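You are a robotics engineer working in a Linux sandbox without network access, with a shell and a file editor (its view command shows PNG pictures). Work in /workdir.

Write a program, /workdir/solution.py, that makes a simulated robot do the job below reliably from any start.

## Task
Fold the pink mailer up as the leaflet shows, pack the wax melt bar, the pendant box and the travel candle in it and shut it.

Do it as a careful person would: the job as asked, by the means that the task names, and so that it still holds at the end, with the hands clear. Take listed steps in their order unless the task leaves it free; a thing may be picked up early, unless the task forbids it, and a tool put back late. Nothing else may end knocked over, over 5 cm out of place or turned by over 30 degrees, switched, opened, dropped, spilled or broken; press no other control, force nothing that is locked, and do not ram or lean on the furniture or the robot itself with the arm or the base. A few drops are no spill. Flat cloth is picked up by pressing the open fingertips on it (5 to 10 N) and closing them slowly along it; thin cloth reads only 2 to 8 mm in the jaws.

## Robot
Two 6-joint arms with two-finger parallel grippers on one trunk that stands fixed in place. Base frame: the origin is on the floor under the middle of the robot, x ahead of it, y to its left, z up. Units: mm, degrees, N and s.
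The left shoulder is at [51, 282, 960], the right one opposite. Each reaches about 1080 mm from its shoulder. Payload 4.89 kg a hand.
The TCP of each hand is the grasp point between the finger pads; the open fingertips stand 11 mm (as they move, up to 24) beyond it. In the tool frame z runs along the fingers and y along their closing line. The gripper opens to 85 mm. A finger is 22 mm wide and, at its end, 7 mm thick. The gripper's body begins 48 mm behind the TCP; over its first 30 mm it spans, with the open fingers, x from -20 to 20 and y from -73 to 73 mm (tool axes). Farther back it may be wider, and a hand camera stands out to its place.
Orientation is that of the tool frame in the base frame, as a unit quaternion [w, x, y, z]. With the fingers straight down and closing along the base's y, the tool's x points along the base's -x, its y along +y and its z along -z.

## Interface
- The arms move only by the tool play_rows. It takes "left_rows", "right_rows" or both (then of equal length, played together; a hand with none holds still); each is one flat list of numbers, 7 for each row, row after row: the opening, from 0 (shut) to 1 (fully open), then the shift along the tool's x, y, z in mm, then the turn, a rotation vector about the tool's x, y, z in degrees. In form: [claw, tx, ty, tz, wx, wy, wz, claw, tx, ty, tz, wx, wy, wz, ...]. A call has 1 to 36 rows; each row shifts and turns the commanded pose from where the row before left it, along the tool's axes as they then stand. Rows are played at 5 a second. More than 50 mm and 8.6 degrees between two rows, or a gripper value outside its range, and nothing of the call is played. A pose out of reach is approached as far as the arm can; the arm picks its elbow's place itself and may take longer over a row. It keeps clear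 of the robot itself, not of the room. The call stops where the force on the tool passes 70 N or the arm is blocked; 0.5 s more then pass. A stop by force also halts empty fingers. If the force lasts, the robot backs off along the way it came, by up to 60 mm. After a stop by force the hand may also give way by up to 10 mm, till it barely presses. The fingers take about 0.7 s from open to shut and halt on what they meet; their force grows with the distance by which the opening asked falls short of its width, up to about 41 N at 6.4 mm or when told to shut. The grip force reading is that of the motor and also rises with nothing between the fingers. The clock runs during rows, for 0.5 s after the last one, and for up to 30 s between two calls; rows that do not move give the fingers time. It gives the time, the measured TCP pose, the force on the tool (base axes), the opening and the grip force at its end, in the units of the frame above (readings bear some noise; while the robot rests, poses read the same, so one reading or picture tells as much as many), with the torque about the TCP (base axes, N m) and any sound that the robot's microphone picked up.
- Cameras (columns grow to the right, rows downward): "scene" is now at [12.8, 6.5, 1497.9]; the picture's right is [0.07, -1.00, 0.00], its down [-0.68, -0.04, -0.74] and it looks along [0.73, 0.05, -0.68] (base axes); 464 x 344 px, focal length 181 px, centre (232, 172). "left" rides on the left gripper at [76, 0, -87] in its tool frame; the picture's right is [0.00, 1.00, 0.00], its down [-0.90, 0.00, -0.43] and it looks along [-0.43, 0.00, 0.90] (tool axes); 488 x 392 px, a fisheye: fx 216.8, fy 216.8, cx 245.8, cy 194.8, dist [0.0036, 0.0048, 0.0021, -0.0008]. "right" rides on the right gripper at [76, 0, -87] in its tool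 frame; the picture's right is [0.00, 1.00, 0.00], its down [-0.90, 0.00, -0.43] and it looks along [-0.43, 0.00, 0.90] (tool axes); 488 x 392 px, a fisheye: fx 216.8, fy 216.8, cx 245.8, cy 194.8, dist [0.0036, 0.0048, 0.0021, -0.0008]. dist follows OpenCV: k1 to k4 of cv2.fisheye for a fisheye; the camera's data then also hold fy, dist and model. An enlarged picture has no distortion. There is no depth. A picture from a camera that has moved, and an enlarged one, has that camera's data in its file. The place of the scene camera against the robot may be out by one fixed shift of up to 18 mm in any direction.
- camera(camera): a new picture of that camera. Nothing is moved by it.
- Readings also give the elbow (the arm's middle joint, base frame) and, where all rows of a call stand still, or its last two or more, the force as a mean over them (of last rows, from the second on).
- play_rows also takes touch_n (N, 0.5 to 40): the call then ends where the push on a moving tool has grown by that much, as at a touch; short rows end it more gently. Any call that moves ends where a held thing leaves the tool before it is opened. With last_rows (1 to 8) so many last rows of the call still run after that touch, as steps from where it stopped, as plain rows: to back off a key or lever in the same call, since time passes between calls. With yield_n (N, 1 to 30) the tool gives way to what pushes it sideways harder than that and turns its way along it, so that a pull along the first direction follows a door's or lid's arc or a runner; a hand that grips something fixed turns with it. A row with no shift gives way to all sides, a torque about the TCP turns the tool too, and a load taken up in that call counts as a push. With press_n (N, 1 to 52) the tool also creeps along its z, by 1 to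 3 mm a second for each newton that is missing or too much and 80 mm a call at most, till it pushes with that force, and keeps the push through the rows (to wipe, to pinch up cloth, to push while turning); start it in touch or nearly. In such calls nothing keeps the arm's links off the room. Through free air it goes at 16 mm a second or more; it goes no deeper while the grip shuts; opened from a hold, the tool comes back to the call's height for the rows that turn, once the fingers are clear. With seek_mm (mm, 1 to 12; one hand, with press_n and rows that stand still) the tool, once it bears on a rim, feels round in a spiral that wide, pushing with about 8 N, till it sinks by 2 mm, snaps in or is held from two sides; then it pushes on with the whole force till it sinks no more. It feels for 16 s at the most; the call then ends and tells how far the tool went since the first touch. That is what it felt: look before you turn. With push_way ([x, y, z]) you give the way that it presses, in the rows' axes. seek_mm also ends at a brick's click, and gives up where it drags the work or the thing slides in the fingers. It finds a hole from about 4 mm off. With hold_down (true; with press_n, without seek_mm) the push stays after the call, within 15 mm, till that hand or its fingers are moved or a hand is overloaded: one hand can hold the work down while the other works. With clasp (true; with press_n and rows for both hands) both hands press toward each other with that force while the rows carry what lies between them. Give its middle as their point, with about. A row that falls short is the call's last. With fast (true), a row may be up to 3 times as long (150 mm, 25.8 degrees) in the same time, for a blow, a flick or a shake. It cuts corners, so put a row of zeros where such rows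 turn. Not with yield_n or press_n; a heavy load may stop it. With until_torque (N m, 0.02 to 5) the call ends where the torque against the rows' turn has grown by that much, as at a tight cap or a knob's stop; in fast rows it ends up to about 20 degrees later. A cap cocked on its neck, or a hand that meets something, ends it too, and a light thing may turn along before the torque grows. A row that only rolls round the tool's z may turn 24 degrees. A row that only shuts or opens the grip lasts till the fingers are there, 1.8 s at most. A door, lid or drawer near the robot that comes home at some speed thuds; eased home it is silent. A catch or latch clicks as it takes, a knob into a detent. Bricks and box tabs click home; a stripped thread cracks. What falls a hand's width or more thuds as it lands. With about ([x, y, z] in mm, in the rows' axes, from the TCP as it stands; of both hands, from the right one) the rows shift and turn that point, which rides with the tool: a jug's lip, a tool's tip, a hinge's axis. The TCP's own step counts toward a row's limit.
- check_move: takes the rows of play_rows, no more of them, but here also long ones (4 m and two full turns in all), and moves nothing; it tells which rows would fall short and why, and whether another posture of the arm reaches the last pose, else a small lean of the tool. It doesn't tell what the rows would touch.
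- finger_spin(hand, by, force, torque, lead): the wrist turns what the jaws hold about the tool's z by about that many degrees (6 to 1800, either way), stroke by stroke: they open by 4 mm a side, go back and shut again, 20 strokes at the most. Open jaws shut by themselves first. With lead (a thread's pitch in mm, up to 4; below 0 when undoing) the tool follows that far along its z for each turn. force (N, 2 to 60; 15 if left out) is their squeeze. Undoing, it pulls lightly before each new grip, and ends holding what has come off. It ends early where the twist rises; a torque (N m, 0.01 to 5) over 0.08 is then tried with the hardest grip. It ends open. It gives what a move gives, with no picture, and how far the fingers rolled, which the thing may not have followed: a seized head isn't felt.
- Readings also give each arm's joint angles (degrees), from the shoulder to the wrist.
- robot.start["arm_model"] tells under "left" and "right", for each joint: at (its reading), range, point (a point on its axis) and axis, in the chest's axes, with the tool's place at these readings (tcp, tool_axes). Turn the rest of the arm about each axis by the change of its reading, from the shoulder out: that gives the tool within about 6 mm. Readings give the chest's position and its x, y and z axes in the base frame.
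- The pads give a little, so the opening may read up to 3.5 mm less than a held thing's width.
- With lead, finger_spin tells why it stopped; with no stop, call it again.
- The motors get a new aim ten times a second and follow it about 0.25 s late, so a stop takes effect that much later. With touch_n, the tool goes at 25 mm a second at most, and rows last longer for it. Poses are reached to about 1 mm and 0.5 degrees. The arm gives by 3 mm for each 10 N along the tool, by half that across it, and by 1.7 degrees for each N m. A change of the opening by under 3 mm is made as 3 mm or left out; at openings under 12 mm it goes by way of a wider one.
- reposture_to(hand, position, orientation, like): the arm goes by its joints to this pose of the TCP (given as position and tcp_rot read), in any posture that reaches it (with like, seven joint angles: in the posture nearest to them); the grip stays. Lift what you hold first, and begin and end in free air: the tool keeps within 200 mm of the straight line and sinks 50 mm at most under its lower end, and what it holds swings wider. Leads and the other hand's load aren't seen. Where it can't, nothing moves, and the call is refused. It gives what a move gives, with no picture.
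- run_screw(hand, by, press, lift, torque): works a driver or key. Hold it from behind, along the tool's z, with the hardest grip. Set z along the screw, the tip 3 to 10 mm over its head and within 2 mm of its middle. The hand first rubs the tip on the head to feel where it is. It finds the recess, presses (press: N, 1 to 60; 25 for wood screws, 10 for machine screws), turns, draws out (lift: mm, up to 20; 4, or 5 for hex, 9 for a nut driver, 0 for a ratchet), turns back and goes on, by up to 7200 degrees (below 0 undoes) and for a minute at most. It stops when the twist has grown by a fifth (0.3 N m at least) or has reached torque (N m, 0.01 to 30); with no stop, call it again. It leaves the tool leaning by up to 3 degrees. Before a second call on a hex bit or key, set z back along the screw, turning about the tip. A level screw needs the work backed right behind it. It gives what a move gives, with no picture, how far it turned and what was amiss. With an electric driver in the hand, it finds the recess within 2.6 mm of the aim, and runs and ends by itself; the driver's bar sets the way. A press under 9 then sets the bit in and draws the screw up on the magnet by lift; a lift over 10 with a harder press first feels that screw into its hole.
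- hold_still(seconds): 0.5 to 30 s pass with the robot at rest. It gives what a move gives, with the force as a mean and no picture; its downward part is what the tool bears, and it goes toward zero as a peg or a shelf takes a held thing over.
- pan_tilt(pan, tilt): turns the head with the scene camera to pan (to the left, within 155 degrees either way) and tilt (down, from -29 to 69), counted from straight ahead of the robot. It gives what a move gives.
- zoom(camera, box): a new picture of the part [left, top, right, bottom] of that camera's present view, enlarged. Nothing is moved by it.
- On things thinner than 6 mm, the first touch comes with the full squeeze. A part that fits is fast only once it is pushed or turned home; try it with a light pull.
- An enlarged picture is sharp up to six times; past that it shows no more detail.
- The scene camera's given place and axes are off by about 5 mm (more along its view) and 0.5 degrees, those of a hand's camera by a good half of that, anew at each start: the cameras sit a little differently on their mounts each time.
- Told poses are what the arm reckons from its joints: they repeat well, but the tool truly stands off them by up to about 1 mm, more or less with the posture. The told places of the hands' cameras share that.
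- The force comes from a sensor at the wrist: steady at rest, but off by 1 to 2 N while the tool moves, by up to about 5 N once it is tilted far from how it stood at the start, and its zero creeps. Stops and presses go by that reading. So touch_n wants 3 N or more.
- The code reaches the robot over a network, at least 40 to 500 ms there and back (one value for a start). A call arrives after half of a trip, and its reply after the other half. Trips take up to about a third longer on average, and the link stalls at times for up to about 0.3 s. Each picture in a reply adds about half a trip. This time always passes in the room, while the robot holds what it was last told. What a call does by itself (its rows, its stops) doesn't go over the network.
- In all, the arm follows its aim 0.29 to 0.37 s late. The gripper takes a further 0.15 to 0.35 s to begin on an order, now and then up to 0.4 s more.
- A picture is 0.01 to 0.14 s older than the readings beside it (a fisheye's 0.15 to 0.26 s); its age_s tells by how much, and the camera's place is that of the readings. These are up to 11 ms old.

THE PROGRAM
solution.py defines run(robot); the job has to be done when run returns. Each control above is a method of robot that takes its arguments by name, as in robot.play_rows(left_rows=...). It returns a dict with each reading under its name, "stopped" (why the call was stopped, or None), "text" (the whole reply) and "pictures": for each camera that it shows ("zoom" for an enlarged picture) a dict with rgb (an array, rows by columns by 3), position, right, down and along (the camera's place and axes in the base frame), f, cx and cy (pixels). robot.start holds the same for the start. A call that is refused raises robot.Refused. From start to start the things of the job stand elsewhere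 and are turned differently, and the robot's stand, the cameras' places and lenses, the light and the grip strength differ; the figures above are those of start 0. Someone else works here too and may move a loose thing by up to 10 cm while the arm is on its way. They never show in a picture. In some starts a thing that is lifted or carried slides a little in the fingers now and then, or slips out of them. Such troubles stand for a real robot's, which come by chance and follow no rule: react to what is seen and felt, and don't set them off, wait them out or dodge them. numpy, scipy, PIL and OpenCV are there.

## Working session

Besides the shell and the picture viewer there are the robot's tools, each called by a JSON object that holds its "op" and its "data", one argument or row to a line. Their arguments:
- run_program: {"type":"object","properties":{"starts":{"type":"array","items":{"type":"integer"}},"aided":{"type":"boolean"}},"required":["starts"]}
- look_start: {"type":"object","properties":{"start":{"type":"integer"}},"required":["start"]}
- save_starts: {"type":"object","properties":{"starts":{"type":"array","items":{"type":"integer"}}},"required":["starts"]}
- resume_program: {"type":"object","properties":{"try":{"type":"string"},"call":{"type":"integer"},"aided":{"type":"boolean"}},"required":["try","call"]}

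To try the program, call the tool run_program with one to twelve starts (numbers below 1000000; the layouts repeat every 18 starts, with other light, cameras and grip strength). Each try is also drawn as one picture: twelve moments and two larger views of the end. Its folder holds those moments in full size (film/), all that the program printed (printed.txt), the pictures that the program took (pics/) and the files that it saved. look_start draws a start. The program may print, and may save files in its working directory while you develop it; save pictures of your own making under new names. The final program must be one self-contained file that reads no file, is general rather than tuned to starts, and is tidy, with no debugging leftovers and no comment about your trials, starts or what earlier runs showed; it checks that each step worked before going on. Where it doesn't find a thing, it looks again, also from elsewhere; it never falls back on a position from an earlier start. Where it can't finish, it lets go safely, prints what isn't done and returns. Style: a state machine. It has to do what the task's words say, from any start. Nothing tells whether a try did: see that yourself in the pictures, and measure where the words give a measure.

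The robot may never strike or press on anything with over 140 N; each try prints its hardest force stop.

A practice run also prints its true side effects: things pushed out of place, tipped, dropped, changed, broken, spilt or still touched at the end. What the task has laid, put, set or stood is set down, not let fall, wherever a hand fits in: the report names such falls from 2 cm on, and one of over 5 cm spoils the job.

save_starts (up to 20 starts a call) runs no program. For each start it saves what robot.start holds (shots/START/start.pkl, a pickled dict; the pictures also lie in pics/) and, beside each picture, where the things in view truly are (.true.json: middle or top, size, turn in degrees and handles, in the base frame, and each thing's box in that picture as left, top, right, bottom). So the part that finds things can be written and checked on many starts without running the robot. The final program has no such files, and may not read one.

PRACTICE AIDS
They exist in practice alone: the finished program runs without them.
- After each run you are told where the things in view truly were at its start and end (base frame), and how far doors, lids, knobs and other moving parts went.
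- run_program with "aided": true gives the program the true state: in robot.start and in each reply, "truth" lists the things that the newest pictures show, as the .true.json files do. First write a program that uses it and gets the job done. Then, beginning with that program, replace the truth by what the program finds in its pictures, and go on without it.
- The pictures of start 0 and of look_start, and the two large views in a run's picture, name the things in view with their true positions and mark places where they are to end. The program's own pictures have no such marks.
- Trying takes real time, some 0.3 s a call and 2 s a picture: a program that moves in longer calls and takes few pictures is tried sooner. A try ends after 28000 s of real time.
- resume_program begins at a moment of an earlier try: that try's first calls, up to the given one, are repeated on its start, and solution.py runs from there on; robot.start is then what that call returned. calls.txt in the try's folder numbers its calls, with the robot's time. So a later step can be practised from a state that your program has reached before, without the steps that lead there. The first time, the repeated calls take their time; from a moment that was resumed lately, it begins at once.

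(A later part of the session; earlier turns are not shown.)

```bash
cd /workdir; cat src/a_geometry.py src/b_vision.py
```

```text
"""Fold a roll-end mailer, pack a wax melt bar, a pendant box and a travel candle in it, shut it.

The blank is drawn to the table's edge, where the fingers get under its walls. One hand holds it
while the other folds. Card springs back, so each crease is bent past its angle and held a while.

Lengths are in mm, angles in degrees, forces in N. The mailer's frame lies on the table under the
middle of its floor: u runs from the front wall to the back wall, v to the left, z up.
"""
import re
from collections import Counter, namedtuple
from contextlib import suppress

import cv2
import numpy as np
from scipy.spatial.transform import Rotation

LEFT, RIGHT = 1, -1
NAMES = {LEFT: "left", RIGHT: "right"}
X, Y, Z = np.eye(3)


# ---------------------------------------------------------------------------------------------
# Frames and poses
# ---------------------------------------------------------------------------------------------

def turn(axis, degrees):
    return Rotation.from_rotvec(np.asarray(axis, float) * np.radians(degrees)).as_matrix()


def turn_between(first, second):
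    """The rotation vector, in the first axes, that leads to the second."""
    return np.degrees(Rotation.from_matrix(first.T @ second).as_rotvec())


def wrap(degrees, period=360):
    return (degrees + period / 2) % period - period / 2


def steps(first, last, step):
    return np.linspace(first, last, int(np.ceil(abs(last - first) / step)) + 1)


class Pose(namedtuple("Pose", "point axes opening")):
    """A hand's TCP, its axes as columns and its opening from 0 to 1."""

    def shifted(self, u=0.0, v=0.0, z=0.0):
        return self._replace(point=self.point + [u, v, z])

    def backed(self, distance):
        return self._replace(point=self.point - distance * self.axes[:, 2])

    def opened(self, opening):
        return self._replace(opening=opening)


class Frame:
    """A level frame: its origin in the base frame and its turn about the vertical."""

    def __init__(self, origin, yaw):
        self.origin = np.array(origin, float)
        self.yaw = float(yaw)
        self.axes = turn(Z, yaw)

    def to_base(self, points):
        return np.asarray(points, float) @ self.axes.T + self.origin

    def to_local(self, points):
        return (np.asarray(points, float) - self.origin) @ self.axes

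    def pose_to_base(self, pose):
        return Pose(self.to_base(pose.point), self.axes @ pose.axes, pose.opening)

    def pose_to_local(self, pose):
        return Pose(self.to_local(pose.point), self.axes.T @ pose.axes, pose.opening)

    def shifted(self, u=0.0, v=0.0, z=0.0):
        return Frame(self.to_base([u, v, z]), self.yaw)

    def at_height(self, z):
        return Frame([*self.origin[:2], z], self.yaw)


BASE = Frame([0, 0, 0], 0)


# ---------------------------------------------------------------------------------------------
# The mailer: panels on hinges, given as they lie in the flat blank
# ---------------------------------------------------------------------------------------------

CARD = 3.0
HALF_DEPTH = 54.0
LID_HINGE = 121.5
TUCK_HINGE = 226.5
EAR_HINGE = 89.5
WING_HINGE = 82.0
RIM = 70.0

Panel = namedtuple("Panel", "parent hinge outward outline")


def arc(u, v, radius, first, last, count=5):
    return [(u + radius * np.cos(a), v + radius * np.sin(a))
            for a in np.radians(np.linspace(first, last, count))]


def rectangle(u0, u1, v0, v1):
    return [(u0, v0), (u1, v0), (u1, v1), (u0, v1)]


def mailer_panels():
    front = [(-54, -91), (-54, 91), (-122, 91), *arc(-122, 0, 10, 90, -90), (-122, -91)]
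    tuck = [(TUCK_HINGE, -77.5), *arc(266, -57.5, 20, -90, 0), *arc(266, 57.5, 20, 0, 90),
            (TUCK_HINGE, 77.5)]
    ear = [(56.5, EAR_HINGE), (119, EAR_HINGE), (118, 115), (104, 140), (56.5, 140)]
    wing = [(122, WING_HINGE), (217, WING_HINGE), (196, 141), (166, 141), (148, 128), (132, 106)]
    inner = [(-52, 168.3), (52, 168.3), (48.5, 234), (-48.5, 234)]
    panels = {
        "floor": Panel(None, None, None, rectangle(-54, 54, -93.5, 93.5)),
        "front": Panel("floor", -HALF_DEPTH * X, -X, front),
        "back": Panel("floor", HALF_DEPTH * X, X, rectangle(54, LID_HINGE, -91, 91)),
        "lid": Panel("back", LID_HINGE * X, X, rectangle(LID_HINGE, TUCK_HINGE, -82.5, 82.5)),
        "tuck": Panel("lid", TUCK_HINGE * X, X, tuck),
    }
    for side in (LEFT, RIGHT):
        for name, parent, hinge, outline in (
                ("front ear", "front", EAR_HINGE, [(-u, v) for u, v in ear]),
                ("back ear", "back", EAR_HINGE, ear),
                ("wing", "lid", WING_HINGE, wing),
                ("outer", "floor", 93.5, rectangle(-55.5, 55.5, 93.5, 161)),
                ("top", ("outer", side), 161, rectangle(-52, 52, 161, 168.3)),
                ("inner", ("top", side), 168.3, inner)):
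            panels[name, side] = Panel(parent, hinge * side * Y, side * Y,
                                       [(u, v * side) for u, v in outline])
    return panels


PANELS = mailer_panels()


def panel_place(folds, name):
    """The rotation and shift that take a panel from the flat blank to its folded place."""
    panel = PANELS[name]
    if panel.parent is None:
        return np.eye(3), np.zeros(3)
    axes, shift = panel_place(folds, panel.parent)
    own = turn(np.cross(panel.outward, Z), folds.get(name, 0))
    pivot = panel.hinge + CARD / 2 * Z
    return axes @ own, axes @ (pivot - own @ pivot) + shift


def outer_face(folds, name, u, v):
    """A point on the side of a panel that lay on the table, and the normal there."""
    axes, shift = panel_place(folds, name)
    return axes @ [u, v, 0] + shift, -axes[:, 2]


def loop(outline, height, step=4.0):
    """An outline as a close row of points at a height."""
    corners = np.array(outline, float)
    points = np.vstack([np.linspace(a, b, int(np.linalg.norm(b - a) / step) + 1, endpoint=False)
                        for a, b in zip(corners, np.roll(corners, -1, 0)) if (a != b).any()])
    return np.column_stack([points, np.full(len(points), height)])


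def panel_rim(folds, name, eye=None):
    """The rim of the panel's face that is turned to the eye; without one, of its outer face."""
    axes, shift = panel_place(folds, name)
    inside = eye is not None and (eye - shift) @ axes[:, 2] > CARD / 2
    return loop(PANELS[name].outline, CARD * inside) @ axes.T + shift


def carried_by(name):
    """The panel and all that hang on it."""
    return [name] + [further for other, panel in PANELS.items() if panel.parent == name
                     for further in carried_by(other)]


# ---------------------------------------------------------------------------------------------
# Seeing
# ---------------------------------------------------------------------------------------------

# tint: a map of the picture that is high on the thing and falls by about 1 at its outline.
# faces: gives the thing's faces, as an eye at some place in its frame sees them.
# screens: likewise gives faces whose place is unsure; they hide outline but add none.
Looks = namedtuple("Looks", "tint faces screens", defaults=(lambda eye: [],))


def pinkness(rgb):
    return ((rgb[..., 0] + rgb[..., 2]) / 2 - rgb[..., 1]) / 25


def yellowness(rgb):
    return 8 * (rgb[..., :2].min(-1) - rgb[..., 2]) / (rgb.max(-1) + 25)


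def tealness(rgb):
    return 4 * (rgb[..., 1:].min(-1) - rgb[..., 0]) / (rgb.max(-1) + 25)


def paleness(rgb):
    """Bright and of little colour: white and tin stand out from wood, card and a dark table."""
    warmth = (rgb[..., 0] - rgb[..., 1:].mean(-1)) / (rgb[..., 0] + 25)
    return np.maximum(1.5 * np.log(rgb.min(-1) + 25) - 8 * np.abs(warmth + 0.1), 5.3)


def mailer_looks(folds):
    """Once the back wall is up, it and all that it carries may sway."""
    unsure = carried_by("back") if "back" in folds else []
    outsides = [panel_rim(folds, ("outer", side)) for side in (LEFT, RIGHT) if ("outer", side) in folds]
    return Looks(pinkness,
                 lambda eye: outsides + [panel_rim(folds, name, eye) for name in PANELS if name not in unsure],
                 lambda eye: [panel_rim(folds, name, eye) for name in unsure])


def pick(image, pixels):
    """The image's values at these places; NaN off the picture."""
    flat = (pixels - 0.5).astype(np.float32)
    return cv2.remap(image, flat[..., 0], flat[..., 1], cv2.INTER_LINEAR, borderValue=(np.nan,) * 4)


class View:
    """A hand camera's picture. Its mount is the camera's error of place and turn, in its axes."""

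    def __init__(self, picture, mount):
        self.lens = picture
        self.mount = mount
        self.eye = np.array(picture["position"], float)
        self.axes = np.array([picture["right"], picture["down"], picture["along"]], float)
        self.rgb = cv2.GaussianBlur(np.asarray(picture["rgb"], np.float32), (0, 0), 0.7)

    def project(self, points):
        rays = (points - self.eye) @ self.axes.T
        rays = rays + self.mount[:3] + np.cross(np.radians(self.mount[3:]), rays)
        across = np.hypot(rays[..., 0], rays[..., 1]) + 1e-9
        angle = np.arctan2(across, rays[..., 2])
        bent = angle * np.polyval([*self.lens["dist"][::-1], 1], angle ** 2)
        return (rays[..., :2] * (bent / across)[..., None] * [self.lens["f"], self.lens["fy"]]
                + [self.lens["cx"], self.lens["cy"]])

    def loops(self, frame, faces):
        return [self.project(frame.to_base(face)) for face in faces]

    def shows_pink(self, frame, points):
        return pick(pinkness(self.rgb), self.project(frame.to_base(points))[None])[0] > 0.7

    def from_above(self, image, frame, us, vs):
        """The image laid onto a grid in the frame's level plane."""
        grid = np.stack(np.broadcast_arrays(us[:, None], vs[None, :], 0.0), -1)
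        return pick(image, self.project(frame.to_base(grid)))


def piece_middles(loops):
    """A loop's pieces run from each of its points to the next."""
    return np.vstack([(points + np.roll(points, -1, 0)) / 2 for points in loops])


def piece_normals(loops):
    """The outward normals of the pieces of these plane loops."""
    normals = []
    for points in loops:
        along = np.roll(points, -1, 0) - points
        sense = np.sign(np.sum(points[:, 0] * along[:, 1] - points[:, 1] * along[:, 0]))
        length = np.linalg.norm(along, axis=1, keepdims=True) + 1e-9
        normals.append(sense * along[:, ::-1] * [1, -1] / length)
    return np.vstack(normals)


def common_outline(loops, screens, shape, gaps):
    """Which pieces of the loops have free room at each of the gaps outside them; their normals."""
    fine = 4
    cover = np.zeros((shape[0] * fine, shape[1] * fine), np.uint8)
    for points in loops + screens:
        cv2.fillPoly(cover, [np.int32(points * fine)], 1)
    middles, normals = piece_middles(loops), piece_normals(loops)
    free = np.ones(len(middles), bool)
    for gap in gaps:
        column, row = np.int32((middles + gap * normals) * fine).T
        free &= (column >= 0) & (row >= 0) & (column < cover.shape[1]) & (row < cover.shape[0])
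        free[free] = cover[row[free], column[free]] == 0
    return free, normals[free]


def search(view, looks, top, region, cell, yaws):
    """The best match of a thing's plan outline in a region: its frame and a score up to 1.

    region: a frame at the height of the thing's foot and how far to look along its two axes."""
    frame, half_u, half_v = region
    faces = looks.faces(1e4 * Z)
    size = max(np.abs(face[:, :2]).max() for face in faces) + 4 * cell
    free, normals = common_outline([face[:, :2] + size for face in faces], [],
                                   (int(2 * size),) * 2, (1, 2 * cell))
    every = max(1, len(normals) // 48)
    points, normals = piece_middles(faces)[free][::every, :2], normals[::every]
    margin = int(1.5 * size / cell)
    us, vs = (cell * np.arange(-n, n + 1) for n in
              (int(half_u / cell) + margin, int(half_v / cell) + margin))
    plan = view.from_above(looks.tint(view.rgb), frame.shifted(z=top), us, vs)

    def at(offset):
        row, column = margin + np.rint(offset / cell).astype(int)
        return plan[row:row + len(us) - 2 * margin, column:column + len(vs) - 2 * margin]

    best = (-1.0, None)
    for yaw in yaws:
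        spin = turn(Z, yaw)[:2, :2].T
        score = sum(np.fmin(np.fmax(at(point - 2 * cell * normal) - at(point + 2 * cell * normal), 0), 1)
                    for point, normal in zip(points @ spin, normals @ spin)) / len(points)
        score = cv2.blur(score, (3, 3))
        row, column = np.unravel_index(score.argmax(), score.shape)
        if score[row, column] > best[0]:
            origin = frame.to_base([us[row + margin], vs[column + margin], 0])
            best = (float(score[row, column]), Frame(origin, frame.yaw + yaw))
    return best[1], best[0]


def trace(view, frame, looks, reach):
    """Outline points of a thing, the edges found within reach of them, and the normals there."""
    eye = frame.to_local(view.eye)
    faces = looks.faces(eye)
    free, normals = common_outline(view.loops(frame, faces), view.loops(frame, looks.screens(eye)),
                                   view.rgb.shape, (0.7, 3))
    points = piece_middles(faces)[free]
    if not len(points):
        return points, normals, normals, 0
    pixels = view.project(frame.to_base(points))
    offsets = np.arange(-reach - 1.5, reach + 1.6, 0.25)
    profile = pick(looks.tint(view.rgb), pixels[:, None] + offsets[:, None] * normals[:, None])
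    fall = np.nan_to_num(profile[:, :-12] - profile[:, 12:])
    peak = fall.argmax(1)
    found = (fall.max(1) > 0.35) & (peak > 0) & (peak < fall.shape[1] - 1)
    edges = pixels + offsets[6 + peak, None] * normals
    return points[found], edges[found], normals[found], len(points)


def align(views, frame, looks, height_play=0.0, mounts=(), reaches=(8, 5, 3, 2, 2)):
    """Fit a thing's frame to its outline in the views; gives it and the share of outline seen.

    The given mounts, which belong to these views, are fitted along with it and changed in place."""
    # Unknowns: the frame's shift and turn, how far the outline looks grown, and the mounts.
    play = np.array([50, 50, height_play, 20, 0.5] + [3, 3, 5, 0.3, 0.3, 0.3] * len(mounts))
    amounts = np.zeros(len(play))

    def apply(values):
        for mount, own in zip(mounts, (values * play)[5:].reshape(-1, 6)):
            mount[:] = own
        return Frame(frame.origin + values[:3] * play[:3], frame.yaw + values[3] * play[3])

    def misses(values):
        moved = apply(values)
        return values[4] * play[4] + np.concatenate([
            np.sum((view.project(moved.to_base(points)) - edges) * normals, 1)
            for view, (points, edges, normals, _) in zip(views, traces)])

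    for reach in reaches:
        traces = [trace(view, apply(amounts), looks, reach) for view in views]
        for _ in range(3):
            miss = misses(amounts)
            slope = np.column_stack([(misses(amounts + nudge) - miss) / 1e-3
                                     for nudge in 1e-3 * np.eye(len(play))])
            weighted = slope.T / (1 + (3 * miss / reach) ** 2)
            amounts -= np.linalg.solve(weighted @ slope + np.eye(len(play)), weighted @ miss + amounts)
    share = np.sum(np.abs(misses(amounts)) < 1.5) / max(1, sum(count for *_, count in traces))
    return apply(amounts), share


def fold_angle(view, frame, folds, name, angles):
    """The angle at which the rims of a panel and of those on it fit the picture best; its score."""
    tint, eye = pinkness(view.rgb), frame.to_local(view.eye)

    def score(angle):
        loops = view.loops(frame, [panel_rim({**folds, name: angle}, other, eye)
                                   for other in carried_by(name)])
        middles, normals = piece_middles(loops)[:, None], piece_normals(loops)[:, None]
        profile = pick(tint, middles + np.array([-2, -1, 1, 2])[:, None] * normals)
        return np.nan_to_num(profile[:, :2].max(1) - profile[:, 2:].min(1)).clip(0, 1).mean()

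    scores = [score(angle) for angle in angles]
    return angles[np.argmax(scores)], max(scores)


def find_table_edge(view, height):
    """A frame on the table's front edge, found as a straight step of colour; the step's strength."""
    us, vs = np.arange(-300.0, 10), np.arange(-300.0, 301, 3)
    best = (-1.0, None)
    for yaw in steps(-15, 15, 0.25):
        frame = Frame([*view.eye[:2], height], yaw)
        plan = view.from_above(view.rgb, frame, us, vs) + 10
        bare = np.maximum(pinkness(plan[4:]), pinkness(plan[:-4])) < 0.5
        step = np.where(bare[..., None], np.log(plan[4:] / plan[:-4]).clip(-0.5, 0.5), 0)
        strength = np.linalg.norm(step.sum(1), axis=1) / np.maximum(bare.sum(1), len(vs) / 2)
        if strength.max() > best[0]:
            best = (strength.max(), frame.shifted(u=us[2 + strength.argmax()]))
    return best[1], best[0]
```

```bash
cd /workdir; cat src/c_items.py src/d_arm.py
```

```text
# marks: a tint, the place along the thing's top where it must show, and its least value there.
# end: the side of the mailer that the thing is pushed to; 0 is the middle.
# held_at: the fingertips' height over its foot. They find no room between the candle's neighbours.
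Item = namedtuple("Item", "name length width height looks marks end held_at")


def solid_looks(tint, outlines, heights):
    faces = [loop(outline, height, 2.0) for outline in outlines for height in heights]
    return Looks(tint, lambda eye: faces)


BAR_ENDS = [rectangle(15, 42, -21.5, 21.5), rectangle(-42, -15, -21.5, 21.5)]  # beside its label
BAR = Item("wax melt bar", 84, 43, 16, solid_looks(yellowness, BAR_ENDS, (0, 16)),
           [(yellowness, -31, 1.2), (paleness, 0, 5.9), (yellowness, 31, 1.2)], RIGHT, 0.8)
PENDANT = Item("pendant box", 68, 46, 16, solid_looks(tealness, [rectangle(-34, 34, -23, 23)], (0, 16)),
               [(tealness, -22, 0.3), (tealness, 22, 0.3)], LEFT, 0.8)
CANDLE = Item("travel candle", 51, 51, 17, solid_looks(paleness, [arc(0, 0, 25.5, 0, 350, 36)], (17,)),
              [(paleness, -10, 5.9), (paleness, 10, 5.9)], 0, 6.0)
ITEMS = (BAR, PENDANT, CANDLE)


def spot(view, item, region):
    """The frame at a thing's foot, if the thing shows in this region of the view."""
    yaws = [0] if item.length == item.width else steps(-90, 84, 6)
    place, score = search(view, item.looks, item.height, region, 2.5, yaws)
    place, share = align([view], place, item.looks, 0.5, reaches=(6, 4, 3, 2))
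    top, patch = place.shifted(z=item.height), steps(-6, 6, 2)
    marked = all(np.median(view.from_above(tint(view.rgb), top, u + patch, 2 * patch)) > least
                 for tint, u, least in item.marks)
    found = score > 0.5 and share > 0.4 and marked
    return place.at_height(region[0].origin[2]) if found else None


# ---------------------------------------------------------------------------------------------
# The hands
# ---------------------------------------------------------------------------------------------

MOST_ROWS = 36
JAWS = 85.0
PAD = 6.4
DOWN = np.diag([-1.0, 1.0, -1.0])


class Blocked(Exception):
    """A move was stopped by force."""


def tip_reach(opening):
    """How far the fingertips stand beyond the TCP; they swing on links."""
    return np.sqrt(57.2 ** 2 - (opening * JAWS / 2 - 5) ** 2) - 32.5


def tool_axes(lean=0.0, toward=180.0, roll=0.0, side=LEFT):
    """Fingers down and camera to the front, then rolled about the vertical, then with the hand's
    body leant toward an azimuth (0 is +u, 90 is +v). For the right side the mirror image."""
    return turn(turn(Z, side * toward) @ Y, lean) @ turn(Z, side * roll) @ DOWN


def tips_at(u, v, z, axes=DOWN, opening=0.0):
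    """The pose with the middle between the fingertips at this place."""
    return Pose(np.array([u, v, z], float), axes, opening).backed(tip_reach(opening))


def touching(point, normal, axes, opening=0.0, finger=0):
    """The pose in which a fingertip touches a plane over this point of it.

    finger: 1 or -1 for the finger on that side of the tool's y, 0 for the two together."""
    half, reach = opening * JAWS / 2, tip_reach(opening)
    end = ((11, 0, 0), (11, PAD, 0), (7, PAD, 7), (7, 13, 9))
    corners = np.array([[sign * x, which * (half + y), reach - back] for x, y, back in end
                        for sign in (1, -1) for which in ((finger,) if finger else (1, -1))])
    middle = np.array([0, finger * (half + PAD / 2), reach])
    stand_off = -((corners - middle) @ axes.T @ normal).min()
    return Pose(point + stand_off * np.asarray(normal) - axes @ middle, axes, opening)


def spaced(start, poses, pace, turn_pace):
    """The way through the poses in steps of at most this shift and turn."""
    path = []
    for pose in poses:
        shift, spin = pose.point - start.point, turn_between(start.axes, pose.axes)
        count = max(np.linalg.norm(shift) / pace, np.linalg.norm(spin) / turn_pace, 1)
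        path += [Pose(start.point + part * shift, start.axes @ turn(spin, part), pose.opening)
                 for part in np.linspace(0, 1, int(np.ceil(count - 1e-6)) + 1)[1:]]
        start = pose
    return path


def rows_along(start, poses):
    rows = []
    for pose in poses:
        rows += [pose.opening, *start.axes.T @ (pose.point - start.point),
                 *turn_between(start.axes, pose.axes)]
        start = pose
    return [float(number) for number in rows]


class Arm:
    """One arm. It keeps the commanded pose (aim), from which the rows of the next call start."""

    def __init__(self, robot, side):
        self.robot = robot
        self.name = NAMES[side]
        self.mount = np.zeros(6)
        self.reply = robot.start
        self.aim = self.measured()
        self.carrying = False
        self.clicks = 0

    def reading(self, name):
        return np.array(self.reply[f"{self.name}_{name}"], float)

    def measured(self):
        axes = Rotation.from_quat(np.roll(self.reading("tcp_rot"), -1)).as_matrix()
        return Pose(self.reading("position"), axes, min(1.0, float(self.reading("finger_gap")) / JAWS))

    def here(self, frame):
        return frame.pose_to_local(self.aim)

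    def tips(self, frame):
        """Where the fingertips are measured to be."""
        pose = self.measured()
        return frame.to_local(pose.backed(-tip_reach(pose.opening)).point)

    def move(self, frame, *poses, pace=40.0, turn_pace=8.0, **options):
        """Go through the poses, by at most the pace a row. True if a touch ended the move.

        If what the hand carries leaves it, the move ends there and `carrying` turns False."""
        path = spaced(self.aim, map(frame.pose_to_base, poses), pace, turn_pace)
        while path:
            catching_up = spaced(self.aim, path[:1], 49, 8.5)[:-1]
            stop = self.play((catching_up + path)[:MOST_ROWS], options)
            if stop and "as was asked" in stop:
                return True
            if stop and "left the tool" not in stop:
                raise Blocked(f"the {self.name} hand was {stop}")
            if stop and self.carrying:
                self.carrying = False
                break
            # Card that comes off a finger, or a row out of reach, ends the call but not the move.
            last = re.search(r"(?:stopped in|arm can:) row (\d+)", self.reply["text"])
            played = int(last.group(1)) - bool(stop) if last else MOST_ROWS
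            path = path[max(1, played - len(catching_up)):]
        return False

    def play(self, poses, options):
        rows = {f"{self.name}_rows": rows_along(self.aim, poses)}
        self.reply = self.robot.play_rows(**rows, **options)
        self.clicks += sum(line.count("click") for line in self.reply["text"].splitlines()
                           if line.startswith("heard"))
        # The robot's commanded pose is the measured one, but for what the arm gives under load.
        asked, now = poses[-1], self.measured()
        force = now.axes.T @ self.reading("contact_force")
        give = now.axes @ (force * [0.15, 0.15, 0.3]) * (np.linalg.norm(force) > 2.5)
        shift, spin = now.point - give - asked.point, turn_between(asked.axes, now.axes)
        astray = np.linalg.norm(shift) > 1.3 or np.linalg.norm(spin) > 1.2
        trust = 1.0 if astray or self.reply["stopped"] or "press_n" in options else 0.35
        self.aim = Pose(asked.point + trust * shift, asked.axes @ turn(spin, trust), asked.opening)
        return self.reply["stopped"]

    def reaches(self, frame, *poses):
        rows = rows_along(self.aim, [frame.pose_to_base(pose) for pose in poses])
        return "short" not in self.robot.check_move(**{f"{self.name}_rows": rows})["text"]

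    def stay(self, rows=1, **options):
        self.move(BASE, *[self.aim] * rows, **options)

    def grip(self, opening):
        self.move(BASE, self.aim.opened(opening))

    def holds(self, width):
        return bool(abs(self.reading("finger_gap") - width - 1) < 4 and self.reading("grip_force") > 5)

    def holds_card(self):
        return bool(1.5 < self.reading("finger_gap") < 5)

    def lower(self, depth, force, pace=1.5):
        """Go down by the depth at most, till the push has grown by the force. True on a touch."""
        return self.move(BASE, self.aim.shifted(z=-depth), pace=pace, touch_n=force)

    def hold_down(self, force):
        self.stay(5, press_n=force, hold_down=True, push_way=[float(x) for x in -self.aim.axes[2]])

    def wait(self, seconds):
        self.reply = self.robot.hold_still(seconds=seconds)

    def look(self, frame=BASE, *poses):
        """Go through the poses, come to rest and take a picture."""
        if poses:
            self.move(frame, *poses, poses[-1], poses[-1])
        return View(self.robot.camera(camera=self.name)["pictures"][self.name], self.mount)


# ---------------------------------------------------------------------------------------------
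# Hand poses for the folds, in the mailer's frame
# ---------------------------------------------------------------------------------------------

SETTING_TIME = 7.0
LID_AT_REST = -13.0


def both(name, angle):
    return {(name, side): angle for side in (LEFT, RIGHT)}


ERECTED = {"front": 90, "back": 88, "lid": LID_AT_REST, **both("front ear", 90), **both("back ear", 90),
           **both("outer", 90), **both("top", 90), **both("inner", 90)}


def overhead(side, roll=90.0):
    """Clear above the mailer's side; rolled by 90 degrees, the camera is over the mailer."""
    return tips_at(10, side * 106, 230, tool_axes(roll=roll, side=side))


def parked(side):
    return tips_at(-10, side * 200, 200, tool_axes(20, 90, 0, side))


def flat_hold(u, z):
    """The right hand, leaning far to the front, with both open fingertips on the flat blank."""
    return touching(np.array([u, 0, z], float), Z, tool_axes(56), 0.6)


def back_stroke(angle):
    """The left finger lifts the back wall by the tuck flap, then slides down to push the wall."""
    radius = np.interp(angle, [84, 104], [188, 58])
    early, late = np.interp(angle, [62, 84], [0, 1]), np.interp(angle, [104, 134], [0, 1])
    axes = tool_axes(68 - 38 * late, 95 - 35 * early - 45 * late, 5 - 35 * early + 20 * late)
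    folds = {"back": angle, "lid": np.interp(radius, [67, 188], [0, 10])}
    u = HALF_DEPTH + radius
    name = "tuck" if u > TUCK_HINGE else "lid" if u > LID_HINGE else "back"
    return touching(*outer_face(folds, name, u, 58 - 48 * late), axes)


def front_pinch(side, angle=90.0):
    """A pinch on the front wall from its free edge, the hand leaning out to its side."""
    fold = turn(Y, angle - 90)
    place = np.array([-HALF_DEPTH, 0, CARD / 2]) + fold @ [0, side * 48, 36]
    return tips_at(*place, fold @ tool_axes(25, 90, -90, side))


def front_ear_stroke(side, angle):
    axes = tool_axes(np.interp(angle, [0, 90, 160], [14, 10, 8]),
                     np.interp(angle, [0, 90, 160], [140, 90, 70]), 0, side)
    name = "front ear", side
    return touching(*outer_face({"front": 90, name: angle}, name, -78.5, side * (EAR_HINGE + 36)), axes)


def back_ear_stroke(side, angle, height=26.0):
    """The finger comes in under the wing. It ends low, so that it does not tip the wall back."""
    if angle < 0:
        return back_ear_stroke(side, 0, height).shifted(-0.78 * angle, 0.3 * side * angle)
    axes = tool_axes(np.interp(angle, [10, 50, 100, 150], [57, 50, 24, 18]),
                     np.interp(angle, [0, 45, 100, 150], [72, 95, 125, 165]),
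                     np.interp(angle, [0, 30], [-18, 0]), side)
    name, u = ("back ear", side), 52.5 + np.interp(angle, [70, 130], [height, 13])
    return touching(*outer_face({"back": 91, name: angle}, name, u, side * (EAR_HINGE + 36)), axes)


def side_stroke(side, total, opening=0.0):
    """A finger on the inner wall raises the side and rolls it over; total sums its three creases."""
    outer = min(90.0, 0.87 * total)
    rest = (total - outer) / 2
    folds = {("outer", side): outer, ("top", side): min(rest, 90), ("inner", side): rest}
    axes = (turn(X, -side * np.interp(total, [15, 70, 150, 200, 235], [64, 48, 15, 15, 0]))
            @ tool_axes(np.interp(total, [70, 200], [16, 10])))
    u, v = np.interp(total, [15, 70], [-36, -4]), np.interp(total, [150, 180, 225], [214, 207, 219])
    return touching(*outer_face(folds, ("inner", side), u, side * v), axes, opening, -side if opening else 0)


def side_squeeze(side, gap):
    """The jaws astride the double wall, the outer finger keeping to the outer wall."""
    return tips_at(-4, side * min(89.9, 96 - gap / 2), np.interp(gap, [24, 51], [15, 30]),
                   tool_axes(10), gap / JAWS)


def rim_hold(side):
    """Both open fingertips on a side wall's top."""
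    return tips_at(-15, side * 98, RIM - 0.8, tool_axes(22, 90, -90, side), 0.6)


def gripping(item, u, v, z, axes):
    """A light grip on a thing whose foot is at this place."""
    pose = touching(np.array([u, v, z + item.held_at]), Z, axes, item.width / JAWS)
    return pose.opened((item.width - 4) / JAWS)


def wing_stroke(side, angle):
    if angle < 0:
        return wing_stroke(side, 0).shifted(-0.78 * angle, 0.1 * side * angle)
    axes = tool_axes(np.interp(angle, [10, 50, 100, 150], [45, 40, 28, 18]),
                     np.interp(angle, [0, 45, 100, 150], [75, 95, 125, 165]),
                     np.interp(angle, [0, 30], [-15, 0]), side)
    name = "wing", side
    return touching(*outer_face({**ERECTED, name: angle}, name, LID_HINGE + 44, side * (WING_HINGE + 42)), axes)


def tuck_pinch(lid, tuck):
    """A pinch on the tuck flap from its end."""
    axes, shift = panel_place({**ERECTED, "lid": lid, "tuck": tuck}, "tuck")
    place = axes @ [TUCK_HINGE + 30, 20, CARD / 2] + shift
    return tips_at(*place, axes @ np.column_stack([Y, -Z, -X]))


def lid_stroke(angle):
    """The front finger of the open hand curls the tuck flap in behind the front wall and so draws
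    the lid along; from there on the rear finger presses the lid down."""
    opening = 0.5
    if angle <= 63:
        folds = {**ERECTED, "lid": angle,
                 "tuck": np.interp(angle, [-13, 0, 15, 25, 35, 45], [66, 85, 98, 106, 111, 113])}
        axes = tool_axes(np.interp(angle, [29, 63], [0, 32]), 180, -90)
        return touching(*outer_face(folds, "tuck", TUCK_HINGE + 40, 0), axes, opening, -1)
    along = np.interp(angle, [63, 72, 84, 90], [66, 64, 74, 84])
    point, normal = outer_face({**ERECTED, "lid": angle}, "lid", LID_HINGE + along, 0)
    fall = point[2] + CARD / 2 - np.interp(angle, [63, 70, 90], [78, 76, 73])
    axes = tool_axes(np.degrees(np.arcsin(fall / (opening * JAWS + PAD))), 180, -90)
    return touching(point, normal, axes, opening, 1)
```

```bash
cd /workdir; cat src/e_job.py | head -330
```

```text
# ---------------------------------------------------------------------------------------------
# The job: each step gives True if it worked, False to be tried again, or a step to go back to
# ---------------------------------------------------------------------------------------------

RIGHT_SHOULDER = np.array([51.0, -282.0, 960.0])
FOLDING_BAND = (150.0, 245.0)  # the base's y, where both arms reach all folds
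PACKING_Y = 170.0
TRAY_FLOOR = 4.0
HOVER = 90.0
ENTRY = -8.0  # the v at which the right hand passes the left one's body
ROOM = 73.5  # how far to each side things may lie and leave room for the lid's wings
FIND, FOLD_TUCK, SHUT_LID = "find the blank", "fold the tuck flap", "shut the lid"


class Job:
    def __init__(self, robot):
        self.arms = {side: Arm(robot, side) for side in (LEFT, RIGHT)}
        self.left, self.right = self.arms[LEFT], self.arms[RIGHT]
        self.box = None  # the mailer's frame
        self.folds = {}
        self.calibrated = False
        self.edge_view = None  # shows the table's front edge
        self.goal = None  # where the blank is to lie for folding
        self.pinching = None  # the side whose hand pinches the front wall
        self.lean = 0.0  # of the right hand, about its closing line, with what it carries
        self.places = {}  # of the things in the box, by name

    # -- finding the blank and drawing it to the table's edge --

    def spot_blank(self, view, regions):
        """Before the cameras are calibrated, the blank may look higher or lower than it lies."""
        looks = mailer_looks({})
        frame, score = max((search(view, looks, CARD, region, 6.0, steps(-180, 175, 5))
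                            for region in regions), key=lambda match: match[1])
        frame, share = align([view], frame, looks, 0 if self.calibrated else 30,
                             reaches=(12, 8, 5, 3, 2, 2))
        found = score > 0.35 and share > 0.55
        if found:
            self.box = frame
        return found

    def find_blank(self):
        heights = [self.goal.origin[2]] if self.goal else steps(600, 900, 20)
        regions = [(Frame([750, 100, height], 0), 300, 500) for height in heights]
        for arm, shift in ((self.left, (0, 0)), (self.right, (0, 0)), (self.left, (60, 120)),
                           (self.left, (40, -240)), (self.right, (100, -100))):
            if self.spot_blank(arm.look(BASE, arm.aim.shifted(*shift).opened(1)), regions):
                return True
        return False

    def find_edge(self):
        """The camera stays over the table, so that it sees the top's edge and not the front."""
        for u, v in () if self.goal else ((-10, 0), (20, 130), (20, -130)):
            self.edge_view = self.left.look(Frame(self.box.origin, 0), tips_at(u, v, 260, DOWN, 1))
            if not self.spot_blank(self.edge_view, [(self.box, 200, 200)]):
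                return FIND
            # The blank is drawn away from the tray, if sideways at all.
            if self.choose_goal(np.clip(self.box.origin[1] + 20, *FOLDING_BAND)):
                break
        return self.goal is not None

    def choose_goal(self, y):
        """The front wall is to overhang the table's edge."""
        edge, strength = find_table_edge(self.edge_view, self.box.origin[2])
        found = strength > 0.33
        if found:
            self.goal = edge.shifted(62, y - edge.origin[1])
        return found

    def draw_blank(self, tolerance):
        """The open fingertips press on the blank and slide it."""
        left = self.left
        for drawn in range(6):
            if not self.spot_blank(left.look(self.box, tips_at(15, 0, 200, DOWN, 1)), [(self.box, 200, 200)]):
                return FIND
            u, v, _ = self.goal.to_local(self.box.origin)
            askew = wrap(self.goal.yaw - self.box.yaw)
            if (drawn or self.calibrated) and max(abs(u), abs(v) / 3, 1.5 * abs(askew)) < tolerance:
                return True
            left.move(self.box, tips_at(15, 0, 50, DOWN, 1), tips_at(15, 0, 25, DOWN, 1))
            if not left.lower(45, 4, pace=2):
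                return FIND
            left.stay(3, press_n=10)
            height = left.tips(BASE)[2] - CARD
            self.box, self.goal = self.box.at_height(height), self.goal.at_height(height)
            # The blank turns only while it slides, and then lags: a short way is made longer.
            shift = self.goal.origin - self.box.origin
            detour = 30 * Y * (np.linalg.norm(shift) < 50)
            halfway = Frame(self.box.origin + shift / 2 + detour, self.box.yaw + 0.7 * askew)
            beyond = Frame(self.goal.origin + 0.04 * shift, self.box.yaw + 1.25 * askew)
            held = left.here(self.box)
            left.move(BASE, halfway.pose_to_base(held), beyond.pose_to_base(held),
                      pace=8, turn_pace=2, press_n=10)
            left.move(BASE, left.aim.shifted(z=25))
            self.box = self.goal
        return False

    def calibrate(self):
        """Views of the blank from all round tell how the hand cameras sit on their mounts."""
        box, views = self.box.at_height(self.goal.origin[2]), []
        for side, arm in self.arms.items():
            views += [arm.look(box, overhead(side, roll)) for roll in (90, 10, -70)]
            arm.move(box, parked(side).shifted(v=side * 60))
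        box, share = align(views, box, mailer_looks({}), 0, [self.left.mount, self.right.mount])
        self.calibrated = share > 0.6
        if not self.calibrated:
            self.left.mount[:] = self.right.mount[:] = 0
            return FIND
        self.box = box
        self.choose_goal(self.goal.origin[1])
        return True

    # -- folding --

    def inspect(self, side):
        """Look down on the mailer and bring its frame up to date.

        With the walls up, one view tells little about v: there only a clear shift counts."""
        view = self.arms[side].look(self.box, overhead(side))
        frame, share = align([view], self.box, mailer_looks(self.folds))
        aside = frame.to_local(self.box.origin)[1]
        if share > 0.4:
            self.box = frame.shifted(v=aside) if "front" in self.folds and abs(aside) < 7 else frame
        return view

    def stands(self, view, name, low, high):
        """Measure a fold, and tell whether it is within these angles."""
        self.folds[name], _ = fold_angle(view, self.box, self.folds, name, steps(-20, 130, 2))
        return low <= self.folds[name] <= high

    def fold_back_wall(self):
        """Pressed on its overhang, the blank tips up so that the left finger gets under its far end."""
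        left, right, box = self.left, self.right, self.box
        under = back_stroke(11)
        left.move(box, under.shifted(v=90, z=110), under.shifted(v=70))
        right.move(box, tips_at(-170, -150, 200, tool_axes(30), 0.6), flat_hold(-135, 55).shifted(v=-30),
                   flat_hold(-108, 6))
        right.move(box, flat_hold(-108, -12), pace=1.5)
        left.move(box, under, pace=15)
        right.move(box, flat_hold(-108, 6), pace=2)
        right.move(box, flat_hold(-100, 25), flat_hold(-27, 30), pace=10)
        right.move(box, flat_hold(-27, 3), pace=3)
        right.hold_down(25)
        left.move(box, *map(back_stroke, steps(11, 170, 2)))
        left.wait(SETTING_TIME)
        left.move(box, *map(back_stroke, steps(168, 111, 3)))
        left.move(box, back_stroke(111).shifted(u=40), pace=5)
        left.move(box, tips_at(95, 180, 85, tool_axes(50, 70, -15)), parked(LEFT))
        right.move(box, flat_hold(-27, 18), pace=5)
        right.move(box, flat_hold(-177, 48).shifted(v=-55))
        self.folds = {"back": 95, "lid": LID_AT_REST, **both("back ear", -40)}
        if self.stands(self.inspect(LEFT), "back", 80, 115):
            return True
        if self.folds["back"] > 20:
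            return False
        self.folds = {}
        return FIND

    def fold_front_wall(self):
        """The right hand turns the wall up, keeps it, and draws the side walls over the table's edge."""
        right, box = self.right, self.box
        self.left.move(box, parked(LEFT))
        angle = self.folds.get("front", 0)
        first, upright = front_pinch(RIGHT, angle).opened(0.4), front_pinch(RIGHT)
        right.move(box, first.backed(70))
        right.move(box, first, pace=12)
        right.grip(0)
        if right.holds_card():
            right.move(box, *(front_pinch(RIGHT, each) for each in steps(angle, 90, 3)), upright.shifted(z=4))
            right.lower(9, 4, pace=0.6)
            upright = upright.shifted(z=box.pose_to_local(right.measured()).point[2] + 0.7 - upright.point[2])
            right.move(box, upright, pace=5)
            self.box = self.goal.shifted(-45, self.goal.to_local(box.origin)[1])
            right.move(self.box, upright, pace=5, turn_pace=1)
            self.folds["front"] = 90
        if right.holds_card():
            self.pinching = RIGHT
            self.inspect(LEFT)
            return True
        right.grip(0.4)
        right.move(BASE, right.aim.backed(70), pace=12)
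        self.stands(self.inspect(LEFT), "front", 0, 90)
        return False

    def take_over(self, side):
        """This side's hand pinches the front wall, and the other lets it go."""
        arm, pinch = self.arms[side], front_pinch(side)
        arm.move(self.box, parked(side), pinch.backed(110).opened(0.3))
        arm.move(self.box, pinch.opened(0.3), pace=15)
        arm.grip(0)
        if not arm.holds_card():
            self.unpinch(side)
            self.inspect(side)
            return False
        self.unpinch(-side)
        self.pinching = side
        return True

    def unpinch(self, side):
        arm = self.arms[side]
        arm.grip(0.3)
        arm.move(BASE, arm.aim.backed(110), pace=15)
        arm.move(self.box, parked(side))

    def fold_front_ear(self, side):
        arm, box = self.arms[side], self.box
        first = front_ear_stroke(side, -20)
        arm.move(box, first.shifted(z=170), first.shifted(z=90))
        arm.move(box, first, pace=15)
        arm.move(box, *(front_ear_stroke(side, angle) for angle in steps(-20, 156, 5)))
        arm.wait(SETTING_TIME)
        arm.move(box, *(front_ear_stroke(side, angle) for angle in steps(156, 80, 7)))
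        arm.move(box, front_ear_stroke(side, 80).shifted(v=side * 15, z=100), pace=12)
        self.folds["front ear", side] = 92
        return self.stands(self.inspect(side), ("front ear", side), 75, 125)

    def fold_back_ear(self, side):
        arm, box = self.arms[side], self.box
        first = back_ear_stroke(side, -70)
        arm.move(box, parked(side), first.shifted(-20, side * 110, 90), first.backed(55))
        arm.move(box, first, pace=15)
        arm.move(box, *(back_ear_stroke(side, angle) for angle in steps(-70, 163, 5)))
        arm.wait(SETTING_TIME)
        arm.move(box, *(back_ear_stroke(side, angle, 14) for angle in steps(163, 80, 7.5)))
        arm.move(box, back_ear_stroke(side, 80, 14).shifted(v=side * 15, z=100), pace=12)
        self.folds.update({"back": 88, ("back ear", side): 94})
        return self.stands(self.inspect(side), ("back ear", side), 75, 125)

    def roll_side_wall(self, side):
        arm, box = self.arms[side], self.box
        # A push on the back ear's top sets the back wall square; else the ear jams under the roll.
        over_ear = tips_at(14, side * 87.5, 74, tool_axes(12))
        arm.move(box, over_ear.shifted(-20, side * 15, 110), over_ear.shifted(z=30), over_ear)
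        arm.lower(16, 8, pace=1)
        arm.move(box, over_ear.shifted(z=10), pace=5)
        # Up from under the overhang, over the ears, and down inside.
        under = side_stroke(side, 0).shifted(z=-16)
        arm.move(box, over_ear.shifted(-20, side * 60, 70), under.shifted(-10, side * 70, 120),
                 under.shifted(-10, side * 50))
        arm.move(box, under, pace=12)
        arm.move(box, *(side_stroke(side, total) for total in steps(0, 140, 4)),
                 *(side_stroke(side, 140, opening) for opening in steps(0, 0.6, 0.05)))
        arm.move(box, *(side_stroke(side, total, 0.6) for total in steps(140, 225, 2.5)))
        lies_flat = arm.look().shows_pink(box, [(-35, side * v, 0) for v in steps(170, 220, 10)]).all()
        if lies_flat:
            arm.move(BASE, arm.aim.shifted(z=120), pace=15)
            self.inspect(side)
        return not lies_flat

    def lock_side_wall(self, side):
        """A hard squeeze brings the tabs over their slots, a push on the top clicks them home."""
        arm, box = self.arms[side], self.box
        clicks = arm.clicks
        arm.move(box, *(side_squeeze(side, gap) for gap in (47, 43, 39, 35, 31, 28, 28)), pace=10)
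        arm.move(box, *(side_squeeze(side, gap) for gap in (22, 16, 0, 0, 0, 0, 0)))
        arm.grip(0)
        arm.grip(0.3)
        over_wall = tips_at(0, side * EAR_HINGE, RIM + 6, tool_axes(10))
        arm.move(box, over_wall.shifted(z=16).opened(0.3), pace=15)
        arm.move(box, over_wall.shifted(z=14), over_wall, pace=5)
        arm.stay(6, press_n=22)
        arm.move(box, over_wall.shifted(z=30), pace=15)
        if arm.clicks == clicks:
            arm.move(box, side_squeeze(side, 51).shifted(z=75), side_squeeze(side, 51).shifted(z=60), pace=5)
            return False
        self.folds.update({(name, side): 90 for name in ("outer", "top", "inner")})
        self.inspect(side)
        return True

    # -- packing --

    def hold_rim(self, side):
        arm, pose = self.arms[side], rim_hold(side)
        arm.move(self.box, parked(side), pose.shifted(0, side * 15, 50), pose.shifted(z=12))
        arm.move(self.box, pose.shifted(z=3), pace=4)
        arm.hold_down(20)
        return abs(arm.tips(self.box)[2] - RIM) < 8

    def release_rim(self, side):
        arm, pose = self.arms[side], rim_hold(side)
        arm.move(self.box, pose.shifted(z=12), pace=4)
        arm.move(self.box, pose.shifted(-10, side * 50, 70), parked(side))

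    def set_on_table(self):
        """The right hand slides the box fully onto the table, where the left holds it by its rim."""
        if self.pinching:
            held = self.right.here(self.box)
            self.box = self.goal.shifted(28, PACKING_Y - self.goal.origin[1])
            self.right.move(self.box, held, pace=8, turn_pace=1)
        left_view = self.inspect(LEFT)
        if not self.hold_rim(LEFT):
            self.release_rim(LEFT)
            return False
        self.unpinch(RIGHT)
        self.pinching = None
        box, share = align([left_view, self.inspect(RIGHT)], self.box, mailer_looks(self.folds))
        if share > 0.4:
            self.box = box
        return True

    def find_item(self, item):
        table = self.box.shifted(100, -370, TRAY_FLOOR)
        for u, v in ((130, -340), (90, -250), (60, -470), (200, -350), (-20, -300)):
            view = self.right.look(self.box, tips_at(u, v, 230, DOWN, 1))
            place = spot(view, item, (table, 280, 280))
            if place:
                return place
        return None

    def plan_grasp(self, item, place):
        """A frame at the thing and the open hand's pose with a fingertip at its foot's height.

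        The camera is on the robot's side, and the hand leans no more than the arm's reach needs."""
        away = place.origin - RIGHT_SHOULDER
        bearing = np.degrees(np.arctan2(away[1], away[0]))
        askew = 0 if item.length == item.width else wrap(place.yaw - bearing, 180)
        frame = Frame(place.origin, bearing + askew)
        further = 3 * turn(Z, -askew) @ X
        for lean in steps(0, 30, 1.5):
            around = touching(np.zeros(3), Z, tool_axes(lean, 180 - askew), (item.width + 24) / JAWS)
            if self.right.reaches(frame, around.backed(HOVER).shifted(*further), around.shifted(*further)):
                break
        self.lean = lean * np.cos(np.radians(askew))
        return frame, around

    def spot_nearby(self, item, frame, around):
        return spot(self.right.look(frame, around.backed(HOVER)), item, (frame, 130, 130))

    def take(self, item):
        right = self.right
```

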